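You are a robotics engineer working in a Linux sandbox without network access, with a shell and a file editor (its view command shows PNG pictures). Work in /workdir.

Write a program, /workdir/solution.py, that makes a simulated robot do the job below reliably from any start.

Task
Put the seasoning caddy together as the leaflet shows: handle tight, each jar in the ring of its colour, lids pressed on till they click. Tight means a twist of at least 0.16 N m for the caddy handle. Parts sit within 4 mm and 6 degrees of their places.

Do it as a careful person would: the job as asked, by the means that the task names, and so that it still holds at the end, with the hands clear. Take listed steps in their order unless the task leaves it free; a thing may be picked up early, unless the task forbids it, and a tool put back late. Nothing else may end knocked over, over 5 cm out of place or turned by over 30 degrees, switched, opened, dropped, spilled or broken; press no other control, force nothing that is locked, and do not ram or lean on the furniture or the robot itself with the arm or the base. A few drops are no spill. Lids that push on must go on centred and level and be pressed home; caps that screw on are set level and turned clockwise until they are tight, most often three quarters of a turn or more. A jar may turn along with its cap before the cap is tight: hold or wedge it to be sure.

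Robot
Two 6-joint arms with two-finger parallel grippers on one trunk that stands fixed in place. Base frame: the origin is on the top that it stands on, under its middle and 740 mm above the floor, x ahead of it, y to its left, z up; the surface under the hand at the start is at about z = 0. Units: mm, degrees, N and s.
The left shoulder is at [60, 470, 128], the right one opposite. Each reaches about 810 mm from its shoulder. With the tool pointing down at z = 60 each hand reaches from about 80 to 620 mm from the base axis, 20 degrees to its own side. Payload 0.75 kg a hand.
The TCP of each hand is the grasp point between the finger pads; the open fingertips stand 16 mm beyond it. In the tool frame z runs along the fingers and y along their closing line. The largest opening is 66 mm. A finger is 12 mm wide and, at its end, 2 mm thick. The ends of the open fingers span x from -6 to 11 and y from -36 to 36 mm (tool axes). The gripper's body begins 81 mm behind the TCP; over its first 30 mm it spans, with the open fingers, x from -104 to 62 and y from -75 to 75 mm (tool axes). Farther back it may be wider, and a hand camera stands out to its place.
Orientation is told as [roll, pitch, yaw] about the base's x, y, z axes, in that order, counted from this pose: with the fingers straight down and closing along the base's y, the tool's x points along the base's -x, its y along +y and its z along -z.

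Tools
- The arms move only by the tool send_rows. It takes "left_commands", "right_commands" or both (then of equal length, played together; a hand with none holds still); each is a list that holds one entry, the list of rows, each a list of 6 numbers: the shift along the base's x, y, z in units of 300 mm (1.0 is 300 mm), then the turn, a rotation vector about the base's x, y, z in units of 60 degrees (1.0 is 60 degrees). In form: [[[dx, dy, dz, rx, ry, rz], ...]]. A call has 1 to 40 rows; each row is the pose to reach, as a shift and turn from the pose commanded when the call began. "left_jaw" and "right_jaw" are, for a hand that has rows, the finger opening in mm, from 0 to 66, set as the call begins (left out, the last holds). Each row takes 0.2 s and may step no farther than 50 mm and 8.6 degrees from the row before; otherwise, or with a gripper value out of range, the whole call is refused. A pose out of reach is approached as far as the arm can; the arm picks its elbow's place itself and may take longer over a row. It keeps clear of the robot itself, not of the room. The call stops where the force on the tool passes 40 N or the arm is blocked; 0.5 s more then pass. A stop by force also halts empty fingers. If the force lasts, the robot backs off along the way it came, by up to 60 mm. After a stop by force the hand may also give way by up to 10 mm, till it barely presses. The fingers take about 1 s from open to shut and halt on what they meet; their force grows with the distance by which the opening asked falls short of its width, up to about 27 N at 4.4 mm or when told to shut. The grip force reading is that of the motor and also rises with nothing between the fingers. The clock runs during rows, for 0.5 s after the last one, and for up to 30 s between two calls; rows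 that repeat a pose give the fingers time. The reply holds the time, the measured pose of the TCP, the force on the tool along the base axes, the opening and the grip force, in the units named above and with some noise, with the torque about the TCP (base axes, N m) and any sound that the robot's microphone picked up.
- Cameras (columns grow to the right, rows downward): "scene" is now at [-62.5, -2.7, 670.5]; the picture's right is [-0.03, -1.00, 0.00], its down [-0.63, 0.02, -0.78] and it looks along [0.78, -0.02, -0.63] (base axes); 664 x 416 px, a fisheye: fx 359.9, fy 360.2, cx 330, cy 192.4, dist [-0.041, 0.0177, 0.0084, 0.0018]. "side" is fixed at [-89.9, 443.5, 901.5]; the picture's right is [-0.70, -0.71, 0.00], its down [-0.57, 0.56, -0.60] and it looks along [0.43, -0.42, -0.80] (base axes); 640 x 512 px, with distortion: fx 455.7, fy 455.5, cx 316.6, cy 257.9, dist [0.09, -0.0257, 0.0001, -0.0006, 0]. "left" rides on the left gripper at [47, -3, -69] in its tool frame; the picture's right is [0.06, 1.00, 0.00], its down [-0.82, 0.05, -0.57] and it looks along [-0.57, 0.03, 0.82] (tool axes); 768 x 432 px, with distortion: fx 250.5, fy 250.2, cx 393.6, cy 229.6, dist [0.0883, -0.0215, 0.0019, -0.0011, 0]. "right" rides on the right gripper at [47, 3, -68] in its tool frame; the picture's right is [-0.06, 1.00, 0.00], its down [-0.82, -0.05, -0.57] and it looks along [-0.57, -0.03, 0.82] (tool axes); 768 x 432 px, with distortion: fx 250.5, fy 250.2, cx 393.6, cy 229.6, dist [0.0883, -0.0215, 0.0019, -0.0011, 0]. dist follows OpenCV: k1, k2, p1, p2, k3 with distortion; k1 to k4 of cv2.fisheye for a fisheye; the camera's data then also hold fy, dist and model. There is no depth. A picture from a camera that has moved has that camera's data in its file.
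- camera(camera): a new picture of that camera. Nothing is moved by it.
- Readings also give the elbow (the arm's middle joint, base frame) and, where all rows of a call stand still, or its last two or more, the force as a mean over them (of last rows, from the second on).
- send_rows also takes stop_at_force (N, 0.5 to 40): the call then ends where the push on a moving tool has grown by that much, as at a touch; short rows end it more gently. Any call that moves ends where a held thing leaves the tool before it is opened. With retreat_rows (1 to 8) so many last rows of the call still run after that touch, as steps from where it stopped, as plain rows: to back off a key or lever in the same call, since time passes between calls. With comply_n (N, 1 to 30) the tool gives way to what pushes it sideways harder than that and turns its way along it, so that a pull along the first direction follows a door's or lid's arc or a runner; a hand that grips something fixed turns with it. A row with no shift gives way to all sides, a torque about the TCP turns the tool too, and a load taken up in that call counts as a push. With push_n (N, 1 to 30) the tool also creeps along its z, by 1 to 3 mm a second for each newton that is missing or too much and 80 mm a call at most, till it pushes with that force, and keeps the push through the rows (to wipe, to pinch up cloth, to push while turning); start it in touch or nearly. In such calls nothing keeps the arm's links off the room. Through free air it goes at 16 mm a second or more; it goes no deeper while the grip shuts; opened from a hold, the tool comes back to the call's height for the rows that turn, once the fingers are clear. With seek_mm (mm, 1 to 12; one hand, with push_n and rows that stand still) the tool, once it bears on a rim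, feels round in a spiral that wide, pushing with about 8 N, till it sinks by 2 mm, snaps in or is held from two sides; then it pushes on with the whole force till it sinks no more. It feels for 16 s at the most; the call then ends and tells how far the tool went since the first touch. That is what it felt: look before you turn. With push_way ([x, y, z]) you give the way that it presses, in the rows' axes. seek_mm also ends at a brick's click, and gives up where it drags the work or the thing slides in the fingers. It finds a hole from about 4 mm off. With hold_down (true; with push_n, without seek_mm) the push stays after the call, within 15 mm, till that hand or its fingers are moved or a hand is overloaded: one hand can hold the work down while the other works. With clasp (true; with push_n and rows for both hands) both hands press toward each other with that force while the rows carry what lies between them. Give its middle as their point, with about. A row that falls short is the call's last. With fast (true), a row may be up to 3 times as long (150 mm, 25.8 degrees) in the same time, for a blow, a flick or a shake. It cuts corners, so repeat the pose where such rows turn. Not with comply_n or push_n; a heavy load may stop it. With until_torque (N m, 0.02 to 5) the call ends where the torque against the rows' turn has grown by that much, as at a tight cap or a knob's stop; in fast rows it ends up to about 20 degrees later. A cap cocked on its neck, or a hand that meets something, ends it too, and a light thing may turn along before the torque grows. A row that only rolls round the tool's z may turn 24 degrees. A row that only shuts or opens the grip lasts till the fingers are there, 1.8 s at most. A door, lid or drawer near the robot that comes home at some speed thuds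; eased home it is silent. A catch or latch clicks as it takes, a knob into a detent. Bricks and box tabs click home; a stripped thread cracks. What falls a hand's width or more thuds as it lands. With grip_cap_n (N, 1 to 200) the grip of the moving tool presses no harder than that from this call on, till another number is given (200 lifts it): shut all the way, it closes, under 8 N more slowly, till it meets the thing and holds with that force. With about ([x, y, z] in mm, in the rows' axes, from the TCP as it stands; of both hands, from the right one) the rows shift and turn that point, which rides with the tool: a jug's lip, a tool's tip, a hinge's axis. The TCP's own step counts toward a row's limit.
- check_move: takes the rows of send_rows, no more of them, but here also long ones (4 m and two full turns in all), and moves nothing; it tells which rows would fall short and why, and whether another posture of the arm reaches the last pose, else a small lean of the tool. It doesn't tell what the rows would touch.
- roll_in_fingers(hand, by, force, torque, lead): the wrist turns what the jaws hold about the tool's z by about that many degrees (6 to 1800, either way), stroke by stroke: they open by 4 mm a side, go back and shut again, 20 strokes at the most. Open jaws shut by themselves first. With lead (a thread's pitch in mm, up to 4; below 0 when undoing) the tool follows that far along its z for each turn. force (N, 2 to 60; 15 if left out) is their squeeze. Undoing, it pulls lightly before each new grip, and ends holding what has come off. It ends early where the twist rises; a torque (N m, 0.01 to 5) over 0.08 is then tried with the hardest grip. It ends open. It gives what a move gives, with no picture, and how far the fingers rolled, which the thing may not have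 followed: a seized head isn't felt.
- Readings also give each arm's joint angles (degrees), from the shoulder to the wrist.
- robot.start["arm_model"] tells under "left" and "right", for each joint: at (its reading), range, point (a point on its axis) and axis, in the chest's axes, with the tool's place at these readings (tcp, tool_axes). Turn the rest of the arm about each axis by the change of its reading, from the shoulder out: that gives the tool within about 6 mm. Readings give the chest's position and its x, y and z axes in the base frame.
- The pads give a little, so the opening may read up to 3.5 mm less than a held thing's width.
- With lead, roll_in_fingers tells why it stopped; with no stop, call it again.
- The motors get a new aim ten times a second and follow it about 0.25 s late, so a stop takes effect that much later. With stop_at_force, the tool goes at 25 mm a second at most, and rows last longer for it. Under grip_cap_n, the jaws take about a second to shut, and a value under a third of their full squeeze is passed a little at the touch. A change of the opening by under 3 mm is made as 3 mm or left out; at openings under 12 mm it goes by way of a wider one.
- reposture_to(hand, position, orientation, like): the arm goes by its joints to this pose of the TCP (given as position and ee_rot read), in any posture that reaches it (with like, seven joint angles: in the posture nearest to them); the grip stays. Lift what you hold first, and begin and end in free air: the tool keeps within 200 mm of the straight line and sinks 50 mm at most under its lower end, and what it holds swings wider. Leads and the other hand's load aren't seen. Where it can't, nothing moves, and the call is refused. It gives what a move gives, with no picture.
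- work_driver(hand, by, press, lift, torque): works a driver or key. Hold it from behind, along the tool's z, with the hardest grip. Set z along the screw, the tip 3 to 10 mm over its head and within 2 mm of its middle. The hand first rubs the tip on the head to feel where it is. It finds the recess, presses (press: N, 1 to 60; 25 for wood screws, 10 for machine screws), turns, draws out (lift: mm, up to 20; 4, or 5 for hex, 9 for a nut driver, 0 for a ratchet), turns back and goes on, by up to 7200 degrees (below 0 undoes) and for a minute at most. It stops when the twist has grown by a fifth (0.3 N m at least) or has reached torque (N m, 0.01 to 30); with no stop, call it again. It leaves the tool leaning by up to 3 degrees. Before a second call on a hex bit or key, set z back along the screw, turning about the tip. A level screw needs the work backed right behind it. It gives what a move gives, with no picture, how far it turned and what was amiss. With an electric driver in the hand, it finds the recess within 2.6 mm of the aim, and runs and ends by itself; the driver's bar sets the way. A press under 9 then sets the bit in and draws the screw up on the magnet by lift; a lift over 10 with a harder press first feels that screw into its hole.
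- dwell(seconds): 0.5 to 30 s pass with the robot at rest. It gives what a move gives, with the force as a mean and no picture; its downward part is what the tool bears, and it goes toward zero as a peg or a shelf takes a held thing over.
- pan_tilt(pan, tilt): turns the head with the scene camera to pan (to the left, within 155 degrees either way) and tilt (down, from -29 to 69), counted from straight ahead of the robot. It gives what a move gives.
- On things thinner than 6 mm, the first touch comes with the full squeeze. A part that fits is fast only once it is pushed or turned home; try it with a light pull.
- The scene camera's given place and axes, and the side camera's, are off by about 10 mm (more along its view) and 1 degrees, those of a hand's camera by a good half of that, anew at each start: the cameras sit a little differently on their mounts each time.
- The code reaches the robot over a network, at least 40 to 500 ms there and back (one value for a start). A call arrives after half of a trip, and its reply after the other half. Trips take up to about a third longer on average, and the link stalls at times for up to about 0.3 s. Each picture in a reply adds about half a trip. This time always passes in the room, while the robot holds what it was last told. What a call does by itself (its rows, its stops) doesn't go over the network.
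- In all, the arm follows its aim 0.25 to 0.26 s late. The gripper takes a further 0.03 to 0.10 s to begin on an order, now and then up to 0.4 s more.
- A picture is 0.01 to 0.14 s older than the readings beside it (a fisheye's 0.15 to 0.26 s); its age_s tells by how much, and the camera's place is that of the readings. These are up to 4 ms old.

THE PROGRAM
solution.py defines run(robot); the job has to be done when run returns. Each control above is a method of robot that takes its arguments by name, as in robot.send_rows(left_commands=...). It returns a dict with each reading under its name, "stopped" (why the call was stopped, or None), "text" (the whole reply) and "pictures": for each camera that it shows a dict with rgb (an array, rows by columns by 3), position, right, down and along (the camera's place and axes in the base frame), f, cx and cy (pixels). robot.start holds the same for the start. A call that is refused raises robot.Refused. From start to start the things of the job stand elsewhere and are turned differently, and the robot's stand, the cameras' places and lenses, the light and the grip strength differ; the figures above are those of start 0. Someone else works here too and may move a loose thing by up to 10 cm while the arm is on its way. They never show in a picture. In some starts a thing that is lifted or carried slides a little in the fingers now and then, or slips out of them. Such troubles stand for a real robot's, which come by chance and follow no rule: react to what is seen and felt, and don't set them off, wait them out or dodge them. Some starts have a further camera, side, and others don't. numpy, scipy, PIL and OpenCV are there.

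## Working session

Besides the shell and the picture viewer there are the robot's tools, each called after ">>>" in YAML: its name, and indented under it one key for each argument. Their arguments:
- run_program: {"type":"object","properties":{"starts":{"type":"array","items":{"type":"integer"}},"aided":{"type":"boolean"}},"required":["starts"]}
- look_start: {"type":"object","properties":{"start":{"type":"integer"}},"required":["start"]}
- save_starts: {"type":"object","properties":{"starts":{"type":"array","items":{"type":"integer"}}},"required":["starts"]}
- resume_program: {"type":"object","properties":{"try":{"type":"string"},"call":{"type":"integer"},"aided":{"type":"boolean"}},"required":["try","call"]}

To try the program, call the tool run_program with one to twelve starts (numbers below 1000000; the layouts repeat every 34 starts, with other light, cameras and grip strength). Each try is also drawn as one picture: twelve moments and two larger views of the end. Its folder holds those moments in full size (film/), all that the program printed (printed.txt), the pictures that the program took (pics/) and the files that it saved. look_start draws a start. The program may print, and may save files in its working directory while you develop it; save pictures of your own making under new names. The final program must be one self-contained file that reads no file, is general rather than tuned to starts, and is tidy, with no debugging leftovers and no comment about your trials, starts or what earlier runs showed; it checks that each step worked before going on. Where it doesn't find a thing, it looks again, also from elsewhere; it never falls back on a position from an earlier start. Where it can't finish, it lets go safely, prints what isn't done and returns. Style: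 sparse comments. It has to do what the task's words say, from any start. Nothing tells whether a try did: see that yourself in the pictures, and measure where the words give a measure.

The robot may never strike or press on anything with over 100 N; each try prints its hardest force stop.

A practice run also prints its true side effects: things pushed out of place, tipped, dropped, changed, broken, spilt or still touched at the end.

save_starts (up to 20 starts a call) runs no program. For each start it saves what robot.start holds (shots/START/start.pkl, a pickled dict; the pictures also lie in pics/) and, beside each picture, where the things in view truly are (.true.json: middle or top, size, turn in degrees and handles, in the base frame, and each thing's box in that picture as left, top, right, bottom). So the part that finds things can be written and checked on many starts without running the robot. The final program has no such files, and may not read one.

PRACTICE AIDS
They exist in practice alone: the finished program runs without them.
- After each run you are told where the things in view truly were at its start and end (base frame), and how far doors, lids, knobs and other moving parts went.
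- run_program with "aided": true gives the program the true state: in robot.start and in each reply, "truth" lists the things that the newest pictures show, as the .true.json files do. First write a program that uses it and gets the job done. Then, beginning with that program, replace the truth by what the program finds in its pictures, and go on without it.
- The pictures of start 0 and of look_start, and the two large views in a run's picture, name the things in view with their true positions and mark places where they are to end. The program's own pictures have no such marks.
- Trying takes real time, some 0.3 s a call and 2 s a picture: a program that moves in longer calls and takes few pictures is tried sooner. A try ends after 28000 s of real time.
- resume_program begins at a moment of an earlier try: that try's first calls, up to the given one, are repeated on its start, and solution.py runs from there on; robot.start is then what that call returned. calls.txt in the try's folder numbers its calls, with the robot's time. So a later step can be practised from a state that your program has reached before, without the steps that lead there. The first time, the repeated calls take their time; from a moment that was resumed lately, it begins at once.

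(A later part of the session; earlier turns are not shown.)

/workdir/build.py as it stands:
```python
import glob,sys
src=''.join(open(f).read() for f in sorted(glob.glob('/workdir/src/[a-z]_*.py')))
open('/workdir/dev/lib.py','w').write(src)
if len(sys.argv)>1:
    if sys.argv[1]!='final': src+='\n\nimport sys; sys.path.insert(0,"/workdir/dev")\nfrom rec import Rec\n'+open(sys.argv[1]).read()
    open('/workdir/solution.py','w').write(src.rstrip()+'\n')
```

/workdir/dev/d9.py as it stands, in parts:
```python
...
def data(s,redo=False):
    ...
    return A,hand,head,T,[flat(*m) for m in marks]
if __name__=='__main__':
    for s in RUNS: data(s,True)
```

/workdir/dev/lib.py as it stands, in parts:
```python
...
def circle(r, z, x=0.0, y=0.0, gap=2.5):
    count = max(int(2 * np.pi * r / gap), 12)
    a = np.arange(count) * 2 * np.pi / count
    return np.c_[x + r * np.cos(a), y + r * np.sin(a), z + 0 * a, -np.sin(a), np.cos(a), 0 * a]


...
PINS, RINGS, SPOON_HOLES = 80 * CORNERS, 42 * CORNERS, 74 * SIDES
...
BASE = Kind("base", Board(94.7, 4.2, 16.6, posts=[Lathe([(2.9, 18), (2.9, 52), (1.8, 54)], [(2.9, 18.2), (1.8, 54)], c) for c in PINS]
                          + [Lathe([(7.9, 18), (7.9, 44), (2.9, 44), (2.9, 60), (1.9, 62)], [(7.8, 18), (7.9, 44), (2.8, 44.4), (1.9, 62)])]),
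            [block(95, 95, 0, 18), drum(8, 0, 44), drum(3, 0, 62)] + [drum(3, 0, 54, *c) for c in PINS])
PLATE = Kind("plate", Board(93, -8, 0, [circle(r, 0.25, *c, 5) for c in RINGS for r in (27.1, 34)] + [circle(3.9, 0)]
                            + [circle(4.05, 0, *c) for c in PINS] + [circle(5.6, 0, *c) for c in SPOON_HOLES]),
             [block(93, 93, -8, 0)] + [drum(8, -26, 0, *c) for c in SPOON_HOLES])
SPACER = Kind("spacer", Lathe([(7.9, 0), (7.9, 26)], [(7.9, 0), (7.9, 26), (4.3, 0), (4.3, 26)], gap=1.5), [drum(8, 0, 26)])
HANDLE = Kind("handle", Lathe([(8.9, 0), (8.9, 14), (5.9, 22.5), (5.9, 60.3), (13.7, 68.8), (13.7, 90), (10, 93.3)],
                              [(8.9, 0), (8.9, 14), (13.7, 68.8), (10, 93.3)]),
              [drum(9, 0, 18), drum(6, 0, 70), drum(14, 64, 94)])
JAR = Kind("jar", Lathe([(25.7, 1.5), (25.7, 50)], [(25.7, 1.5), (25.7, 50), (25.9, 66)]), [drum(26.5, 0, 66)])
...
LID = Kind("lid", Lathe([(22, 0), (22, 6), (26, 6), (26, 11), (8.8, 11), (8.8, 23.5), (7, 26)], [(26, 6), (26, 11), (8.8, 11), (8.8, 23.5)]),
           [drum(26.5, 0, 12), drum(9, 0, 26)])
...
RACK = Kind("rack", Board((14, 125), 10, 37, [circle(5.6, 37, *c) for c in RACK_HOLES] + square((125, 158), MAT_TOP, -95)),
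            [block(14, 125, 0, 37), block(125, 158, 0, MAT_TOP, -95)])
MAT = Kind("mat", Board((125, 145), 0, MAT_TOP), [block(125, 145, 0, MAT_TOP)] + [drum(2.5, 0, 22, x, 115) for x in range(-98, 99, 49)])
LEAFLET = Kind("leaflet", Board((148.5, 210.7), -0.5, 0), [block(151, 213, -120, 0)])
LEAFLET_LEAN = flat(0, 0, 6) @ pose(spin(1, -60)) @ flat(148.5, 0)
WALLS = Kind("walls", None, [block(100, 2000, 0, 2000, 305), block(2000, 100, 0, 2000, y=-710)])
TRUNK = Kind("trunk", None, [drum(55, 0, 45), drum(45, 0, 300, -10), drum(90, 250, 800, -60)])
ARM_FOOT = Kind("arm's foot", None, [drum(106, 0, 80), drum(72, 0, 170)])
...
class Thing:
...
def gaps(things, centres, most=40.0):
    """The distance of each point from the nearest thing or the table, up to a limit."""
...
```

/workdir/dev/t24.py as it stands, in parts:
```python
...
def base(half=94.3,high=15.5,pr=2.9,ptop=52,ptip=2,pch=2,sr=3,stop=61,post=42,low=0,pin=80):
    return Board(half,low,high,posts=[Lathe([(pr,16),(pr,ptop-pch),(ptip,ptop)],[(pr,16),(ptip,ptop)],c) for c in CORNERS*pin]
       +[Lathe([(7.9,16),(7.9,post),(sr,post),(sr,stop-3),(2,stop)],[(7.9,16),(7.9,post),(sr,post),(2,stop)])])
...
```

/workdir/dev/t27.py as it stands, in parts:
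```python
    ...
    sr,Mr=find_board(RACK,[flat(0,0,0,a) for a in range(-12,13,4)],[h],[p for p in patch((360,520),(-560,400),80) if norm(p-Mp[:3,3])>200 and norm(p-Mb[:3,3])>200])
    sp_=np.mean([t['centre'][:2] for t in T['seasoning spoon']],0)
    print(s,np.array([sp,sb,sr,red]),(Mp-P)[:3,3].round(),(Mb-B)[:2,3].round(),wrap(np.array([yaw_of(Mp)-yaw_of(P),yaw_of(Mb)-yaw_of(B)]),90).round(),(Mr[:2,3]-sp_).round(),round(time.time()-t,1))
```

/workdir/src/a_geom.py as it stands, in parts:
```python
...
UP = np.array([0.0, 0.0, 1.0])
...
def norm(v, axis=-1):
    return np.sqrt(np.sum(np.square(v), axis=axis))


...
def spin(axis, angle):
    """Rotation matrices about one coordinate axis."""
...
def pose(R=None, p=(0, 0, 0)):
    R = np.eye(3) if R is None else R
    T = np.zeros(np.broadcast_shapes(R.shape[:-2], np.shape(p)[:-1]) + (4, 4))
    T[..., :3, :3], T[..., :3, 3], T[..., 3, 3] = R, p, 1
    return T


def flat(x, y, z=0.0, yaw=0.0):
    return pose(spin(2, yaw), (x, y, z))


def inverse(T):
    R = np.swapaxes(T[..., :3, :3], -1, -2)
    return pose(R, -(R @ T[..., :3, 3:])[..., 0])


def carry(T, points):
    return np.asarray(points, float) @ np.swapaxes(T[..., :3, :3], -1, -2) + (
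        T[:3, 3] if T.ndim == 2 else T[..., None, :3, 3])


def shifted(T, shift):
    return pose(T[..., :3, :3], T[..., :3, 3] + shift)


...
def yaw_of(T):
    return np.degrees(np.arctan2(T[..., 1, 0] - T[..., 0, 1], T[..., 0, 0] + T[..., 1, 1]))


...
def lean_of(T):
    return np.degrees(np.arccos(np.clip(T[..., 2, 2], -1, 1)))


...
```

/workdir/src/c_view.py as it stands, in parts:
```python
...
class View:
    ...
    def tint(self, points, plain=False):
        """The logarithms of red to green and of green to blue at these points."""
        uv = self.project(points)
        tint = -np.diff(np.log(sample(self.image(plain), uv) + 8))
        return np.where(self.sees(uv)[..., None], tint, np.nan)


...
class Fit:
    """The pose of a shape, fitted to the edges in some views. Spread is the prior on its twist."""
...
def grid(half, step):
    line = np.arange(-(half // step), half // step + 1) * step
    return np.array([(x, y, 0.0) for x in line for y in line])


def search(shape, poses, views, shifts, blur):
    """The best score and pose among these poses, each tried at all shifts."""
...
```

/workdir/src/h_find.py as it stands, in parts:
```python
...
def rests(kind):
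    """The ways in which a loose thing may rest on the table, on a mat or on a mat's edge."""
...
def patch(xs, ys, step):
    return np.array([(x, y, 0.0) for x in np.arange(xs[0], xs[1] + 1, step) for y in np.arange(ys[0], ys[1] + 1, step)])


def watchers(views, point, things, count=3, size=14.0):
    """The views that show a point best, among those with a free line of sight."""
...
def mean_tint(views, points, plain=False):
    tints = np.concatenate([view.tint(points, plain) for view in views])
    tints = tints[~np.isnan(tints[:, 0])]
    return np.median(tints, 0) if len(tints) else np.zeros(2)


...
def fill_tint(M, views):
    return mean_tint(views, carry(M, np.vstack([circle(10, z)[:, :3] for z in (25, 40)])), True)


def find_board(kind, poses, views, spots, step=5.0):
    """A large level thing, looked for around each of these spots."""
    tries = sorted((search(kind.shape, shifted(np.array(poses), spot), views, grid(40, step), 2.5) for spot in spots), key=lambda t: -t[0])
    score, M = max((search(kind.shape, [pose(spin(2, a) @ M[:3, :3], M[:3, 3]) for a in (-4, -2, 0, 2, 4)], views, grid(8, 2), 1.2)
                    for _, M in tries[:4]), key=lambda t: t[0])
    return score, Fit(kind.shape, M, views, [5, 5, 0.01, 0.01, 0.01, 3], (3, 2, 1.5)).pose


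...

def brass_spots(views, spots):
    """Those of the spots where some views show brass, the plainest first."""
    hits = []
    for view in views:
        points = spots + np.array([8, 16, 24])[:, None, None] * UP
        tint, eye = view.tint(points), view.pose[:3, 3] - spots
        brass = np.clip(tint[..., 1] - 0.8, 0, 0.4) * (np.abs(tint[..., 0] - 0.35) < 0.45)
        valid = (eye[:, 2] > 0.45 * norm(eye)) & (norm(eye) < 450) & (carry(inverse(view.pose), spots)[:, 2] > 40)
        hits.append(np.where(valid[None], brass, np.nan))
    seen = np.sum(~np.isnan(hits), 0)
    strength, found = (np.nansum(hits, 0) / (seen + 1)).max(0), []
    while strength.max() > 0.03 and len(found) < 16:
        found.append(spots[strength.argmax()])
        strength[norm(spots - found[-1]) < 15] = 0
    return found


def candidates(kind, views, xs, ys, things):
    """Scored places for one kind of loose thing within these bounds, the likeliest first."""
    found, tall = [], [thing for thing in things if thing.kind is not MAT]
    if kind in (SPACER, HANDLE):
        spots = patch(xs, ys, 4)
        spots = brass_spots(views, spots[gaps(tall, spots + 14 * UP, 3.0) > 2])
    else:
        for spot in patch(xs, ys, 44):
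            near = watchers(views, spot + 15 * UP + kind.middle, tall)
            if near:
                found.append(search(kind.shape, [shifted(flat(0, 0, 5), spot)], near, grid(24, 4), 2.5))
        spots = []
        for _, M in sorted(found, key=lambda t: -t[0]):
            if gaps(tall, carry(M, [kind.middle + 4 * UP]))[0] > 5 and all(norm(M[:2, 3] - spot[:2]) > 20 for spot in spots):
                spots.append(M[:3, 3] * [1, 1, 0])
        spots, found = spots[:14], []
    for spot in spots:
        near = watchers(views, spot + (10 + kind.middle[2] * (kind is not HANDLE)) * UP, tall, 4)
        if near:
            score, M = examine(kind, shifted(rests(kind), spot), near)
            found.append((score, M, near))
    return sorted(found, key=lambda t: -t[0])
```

```bash
cd /workdir && python3 - <<'E'
p='src/h_find.py'; s=open(p).read()
a=s.index("def find_board"); b=s.index("def brass_spots")
s=s[:a]+'''def find_board(kind, poses, views, spots):
    """The score and pose of a large thing, looked for around each of these spots."""
    def nearest(M):
        return sorted(views, key=lambda view: norm(view.pose[:3, 3] - carry(M, kind.middle)))[:4]

    tries = [shifted(np.array(poses), spot) for spot in spots]
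    tries = sorted((search(kind.shape, M, nearest(M[0]), grid(40, 5), 2.5) for M in tries), key=lambda t: -t[0])
    score, M = max((search(kind.shape, [pose(spin(2, a) @ M[:3, :3], M[:3, 3]) for a in (-4, -2, 0, 2, 4)], nearest(M), grid(8, 2), 1.2)
                    for _, M in tries[:4]), key=lambda t: t[0])
    return score, Fit(kind.shape, M, nearest(M), [5, 5, 0.01, 0.01, 0.01, 3], (3, 2, 1.5)).pose


def examine(kind, poses, views, half=8):
    """The score and pose of a loose thing that may be near one of these poses."""
    if len(poses) > 30:
        M = search(kind.shape, poses[::5], views, grid(half, 4), 2.5)[1]
        poses = poses[poses[:, :3, 2] @ M[:3, 2] > 0.94]
    M = search(kind.shape, poses, views, grid(half, 2), 2.5)[1]
    M = Fit(kind.shape, M, views, [3, 3, 3, 6, 6, 6] if len(views) > 1 else [3, 3, 0.3, 2, 2, 6], (4, 3, 2, 1.5)).pose
    score = search(kind.shape, [M], views, np.zeros((1, 3)), 1.2)[0]
    if kind in (SPACER, HANDLE):
        tints = np.concatenate([view.tint(carry(M, circle(4, 10)[:, :3])) for view in views])
        score += 0.3 * np.mean(tints[:, 1] > 0.75) - 0.1
    return score, M


def vacant(kind, M, things):
    """Whether a thing at this pose keeps out of the others, and off the plate and the base."""
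    axis = carry(M, np.linspace(4, kind.high[2] - 4, 6)[:, None] * UP)
    over = [np.abs(carry(inverse(thing.pose), axis)[:, :2]).max(1).min() for thing in things if thing.kind in (PLATE, BASE)]
    return gaps([thing for thing in things if thing.kind not in (MAT, RACK)], axis + UP).min() > 4 and min(over, default=99) > 80


'''+s[b:]
a=s.index("def candidates")
s=s[:a]+'''def hunt(kinds, views, xs, ys, things, least=0.36):
    """Loose things of these kinds within some bounds, the likeliest first. A kind is listed once for each that is wanted."""
    found, kinds, things, known = [], list(kinds), list(things), len(things)
    for kind in dict.fromkeys(kinds):
        if kind in (SPACER, HANDLE):
            spots = patch(xs, ys, 4)
            spots = brass_spots(views, spots[gaps([thing for thing in things if thing.kind is not MAT], spots + 28 * UP, 3.0) > 2])
        else:
            near = [(spot, watchers(views, spot + 15 * UP + kind.middle, things)) for spot in patch(xs, ys, 44)]
            tries = [search(kind.shape, [flat(*spot[:2], 5)], best, grid(24, 4), 2.5) for spot, best in near if best]
            spots = []
            for _, M in sorted(tries, key=lambda t: -t[0]):
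                if len(spots) < 12 and all(norm(M[:2, 3] - spot[:2]) > 20 for spot in spots) and vacant(kind, M, things):
                    spots.append(M[:3, 3] * [1, 1, 0])
        for spot in spots:
            best = watchers(views, spot + (45 if kind is JAR else 22) * UP, things, 4)
            if best:
                found.append((*examine(kind, shifted(rests(kind), spot), best), kind, best))
    for score, M, kind, best in sorted(found, key=lambda t: -t[0]):
        if kind in kinds and score > least and vacant(kind, M, things):
            kinds.remove(kind)
            things.append(Thing(kind, M))
            things[-1].score, things[-1].tint = score, fill_tint(M, best)
    return things[known:]


'''
open(p,'w').write(s)
E
python3 build.py
cat > dev/t28.py <<'E'
from d9 import *
def world(s):
    A,H,S,T,(P,B)=data(s); t=time.time()
    things=[Thing(TRUNK,np.eye(4)),Thing(PLATE,P),Thing(BASE,B)]+[Thing(ARM_FOOT,flat(60,y)) for y in(470,-470)]
    c=np.mean([t['centre'][:2] for t in T['seasoning spoon']],0)
    yaws=[flat(0,0,0,a) for a in range(-12,13,4)]
    sm,Mm=find_board(MAT,yaws,H,grid(80,80)+P[:3,3]*[1,1,0]); things.append(Thing(MAT,Mm))
    sr,Mr=find_board(RACK,yaws,H,[p for p in patch((360,520),(-560,480),80) if norm(p-Mm[:3,3])>280]); things.append(Thing(RACK,Mr))
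    sl,Ml=find_board(LEAFLET,[flat(0,0,0,a)@LEAFLET_LEAN for a in (-4,0,4)],S[:1],patch((460,540),(-320,320),80))
    sl,Ml=find_board(LEAFLET,[flat(0,0,0,a)@Ml@pose() if 0 else pose(spin(2,a)@Ml[:3,:3],Ml[:3,3]) for a in (-3,0,3)],H,[np.zeros(3)]); F=Ml@inverse(LEAFLET_LEAN)
    things+=[Thing(LEAFLET,Ml),Thing(WALLS,flat(*F[:2,3]))]
    print('==',s,np.array([sm,sr,sl]),(Mr[:2,3]-c).round(),F[:2,3].round(),yaw_of(F).round(1),round(time.time()-t,1))
    return A,H,T,things
if __name__=='__main__':
  for s in map(int,sys.argv[1:]):
    A,H,T,things=world(s); t=time.time()
    F=hunt([JAR]*5+[LID]*5+[SPACER]*5+[HANDLE]*2,H,(90,610),(-720,600),things,.2)
    for kind in (JAR,LID,HANDLE,SPACER):
        tr=np.array([x['centre'] for k,v in T.items() if k.endswith(kind.name) for x in v]); out=[]
        for f in F:
            if f.kind is kind:
                c=f.middle; d=norm(tr-c).min(); out.append(f'{f.score:.2f}'+(f'({d:.0f},{lean_of(f.pose):.0f})' if d<20 else f'[{c[0]:.0f},{c[1]:.0f},{lean_of(f.pose):.0f}]')+(str(f.tint) if kind is JAR else ''))
        print(kind.name,' '.join(out))
    print('rings',np.array([mean_tint(H[:6],carry(things[1].pose,circle(30.5,0,*c)[:,:3])) for c in RINGS]).ravel(),f'{time.time()-t:.1f}s')
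E
(python3 dev/t28.py 0 1 2 3 4 8 > /tmp/a.txt &  python3 dev/t28.py 10 16 17 24 29 31 > /tmp/b.txt; wait); cat /tmp/a.txt /tmp/b.txt
```

```text
== 0 [0.7  0.66 0.57] [-3.  2.] [503. -42.] -1.4 2.2
jar 0.59(4,1)[0.63 0.33] 0.58(3,0)[0.03 0.15] 0.42(6,14)[0.32 0.51] 0.40(3,2)[-0.12  0.65] 0.34[175,-536,2][0.2  0.36]
lid 0.82[337,-501,1] 0.80(5,0) 0.75[241,-273,1] 0.67[208,-496,12] 0.27[240,580,11]
handle 0.55(8,85)
spacer 0.95(7,0) 0.90(7,0) 0.77(8,90) 0.72(6,90) 0.42(18,88)
rings [-0.34  0.94  0.37  0.62  0.87  0.23  0.02  0.08] 13.4s
== 1 [0.51 0.58 0.66] [-1. -2.] [ 516. -138.] 0.5 2.0
jar 0.58(3,1)[0.08 0.16] 0.54(3,1)[0.37 0.52] 0.49(3,1)[-0.1   0.69] 0.44(2,1)[0.75 0.39]
lid 0.79[365,-534,1] 0.77(2,2) 0.77[201,-375,1] 0.62[467,-471,17] 0.26[266,389,14]
handle 0.46(3,82)
spacer 0.93(5,1) 0.88(5,1) 0.88(2,0) 0.59(7,87) 0.22[195,221,85]
rings [-0.32  0.9   0.35  0.58  1.    0.32  0.02  0.09] 13.4s
== 2 [0.6  0.56 0.73] [-1. -4.] [ 507. -151.] 2.0 2.1
jar 0.63(4,0)[0.   0.14] 0.55(4,1)[0.63 0.35] 0.53(4,1)[0.26 0.43] 0.42(4,1)[-0.13  0.62] 0.22[278,-15,13][0.16 0.27]
lid 0.79(3,6) 0.77[215,-452,1] 0.75[190,-373,25] 0.68[341,-533,1] 0.35[263,394,5]
handle 0.68(5,85)
spacer 0.89(3,0) 0.81(3,0) 0.79(2,0) 0.40(10,89)
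rings [-0.35  0.9   0.33  0.56  0.67  0.19  0.01  0.04] 13.9s
== 3 [0.55 0.53 0.76] [-1. -4.] [505. -25.] 1.1 2.2
jar 0.58(3,0)[0.03 0.1 ] 0.53(3,1)[0.62 0.33] 0.52(9,22)[0.3  0.41] 0.39(5,1)[-0.15  0.52] 0.28[414,-261,11][0.19 0.34]
lid 0.77[286,-463,1] 0.77(2,26) 0.71[507,-298,1] 0.69[191,-333,27] 0.24[225,-597,12]
handle 0.63(6,76)
spacer 1.00(5,1) 1.00(5,0) 0.96(6,0) 0.92(5,1)
rings [-0.31  0.7   0.35  0.54  0.98  0.26  0.03  0.05] 13.7s
== 4 [0.62 0.57 0.63] [-6. -3.] [510.  10.] -1.4 2.2
jar 0.58(7,0)[0.   0.11] 0.50(8,12)[0.76 0.42] 0.45(8,0)[0.27 0.41] 0.42(8,17)[-0.11  0.37] 0.29[134,-565,13][0.2  0.35]
lid 0.75[139,88,2] 0.71(7,1) 0.65[496,-259,1] 0.55[273,-459,18] 0.32[275,544,15]
handle 0.61(5,85)
spacer 0.98(6,0) 0.97(5,0) 0.56(4,91) 0.52(6,90)
rings [-0.28  0.92  0.38  0.61  0.84  0.23  0.03  0.06] 13.8s
== 8 [0.6  0.6  0.63] [0. 1.] [510.  70.] -0.3 2.2
jar 0.69(1,1)[0.03 0.09] 0.47(1,0)[0.56 0.32] 0.45(1,0)[0.27 0.38] 0.43(1,0)[-0.1   0.58] 0.22[151,360,14][0.24 0.32]
lid 0.79(1,1) 0.75[166,-362,1] 0.73[193,-180,28] 0.71[450,-384,23] 0.32[285,591,17]
handle 0.61(3,77) 0.25[215,557,93]
spacer 1.00(3,1) 0.87(4,0) 0.85(2,0) 0.79(4,93) 0.20(18,6)
rings [-0.29  0.96  0.4   0.62  0.9   0.25  0.    0.03] 13.6s
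== 10 [0.53 0.56 0.59] [-5.  4.] [ 504. -131.] 0.5 2.2
jar 0.61(7,1)[0.01 0.13] 0.47(5,2)[0.6 0.4] 0.46(6,1)[0.3  0.45] 0.43(6,14)[-0.13  0.72] 0.29[265,579,25][0.22 0.36]
lid 0.76(7,1) 0.75[183,-610,1] 0.74[307,-567,4] 0.68[254,-399,1] 0.42[230,476,25]
handle 0.47(8,87)
spacer 0.94(8,0) 0.83(9,1) 0.81(9,1) 0.77(9,89)
rings [-0.29  0.9   0.31  0.47  0.65  0.18  0.03  0.03] 13.5s
== 16 [0.55 0.64 0.72] [-4.  0.] [ 512. -153.] -0.2 2.0
jar 0.53(4,0)[0.29 0.42] 0.52(3,1)[0.   0.08] 0.50(3,16)[0.73 0.34] 0.47(6,9)[-0.13  0.49] 0.24[213,-555,4][0.   0.03]
lid 0.77[370,-618,1] 0.73(4,1) 0.72[321,-292,1] 0.68[241,-455,1] 0.36[255,426,24]
handle 0.70(1,87)
spacer 0.90(1,1) 0.88(2,0) 0.85(1,0) 0.77(1,89) 0.25(19,2)
rings [-0.31  0.85  0.25  0.43  0.57  0.14  0.    0.  ] 12.6s
== 17 [0.54 0.58 0.65] [0. 2.] [ 512. -139.] 0.3 2.2
jar 0.59(1,1)[0.71 0.34] 0.55(2,1)[0.29 0.45] 0.54(1,1)[0.02 0.11] 0.48(2,2)[-0.13  0.59] 0.21[355,403,13][ 0.08 -0.01]
lid 0.74[183,-615,1] 0.73(2,24) 0.71[220,-527,1] 0.67[393,-583,23] 0.27[425,459,21]
handle 0.63(4,94)
spacer 0.98(4,1) 0.85(4,0) 0.83(5,0) 0.83(5,0)
rings [-0.28  0.86  0.36  0.52  0.75  0.18  0.04  0.03] 13.6s
== 24 [0.71 0.54 0.62] [1. 1.] [ 507. -154.] 2.9 2.1
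jar 0.59(1,1)[0.59 0.29] 0.57(2,1)[0.   0.09] 0.52(2,1)[0.3  0.44] 0.38(7,16)[-0.14  0.53] 0.33[238,-555,10][-0.01  0.03]
lid 0.74(2,1) 0.69[219,-341,0] 0.68[205,-448,22] 0.66[236,-636,1] 0.33[362,541,8]
handle 0.64(2,85)
spacer 0.86(2,1) 0.85(2,0) 0.76(1,0) 0.59(3,90)
rings [-0.35  0.88  0.33  0.55  0.8   0.18 -0.    0.  ] 13.4s
== 29 [0.71 0.55 0.69] [ 2. -3.] [516. -62.] -1.3 2.1
jar 0.65(3,1)[-0.    0.04] 0.55(4,1)[0.59 0.26] 0.52(3,0)[0.25 0.37] 0.41(4,14)[-0.13  0.39] 0.26[216,-383,12][-0.01  0.01]
lid 0.77[413,-514,0] 0.77[204,-214,1] 0.76[221,-448,1] 0.75(3,1) 0.31[288,491,24]
handle 0.66(7,85)
spacer 0.97(4,1) 0.83(5,1) 0.80(6,90) 0.59(5,89)
rings [-0.34  0.88  0.34  0.55  0.83  0.17 -0.    0.  ] 14.1s
== 31 [0.64 0.61 0.78] [4. 6.] [ 522. -236.] 2.0 2.2
jar 0.61(7,1)[0.02 0.05] 0.57(7,0)[0.29 0.36] 0.47(7,1)[-0.17  0.52] 0.35(8,1)[0.57 0.31] 0.26[225,403,30][0.12 0.18]
lid 0.76[350,-696,1] 0.72(5,1) 0.71[458,-342,25] 0.71[268,-697,1] 0.37[258,298,6]
handle 0.78(8,94)
spacer 0.97(7,0) 0.93(4,0) 0.72(5,1) 0.58(6,93)
rings [-0.39  0.8   0.29  0.48  0.72  0.07 -0.03 -0.01] 13.6s
```

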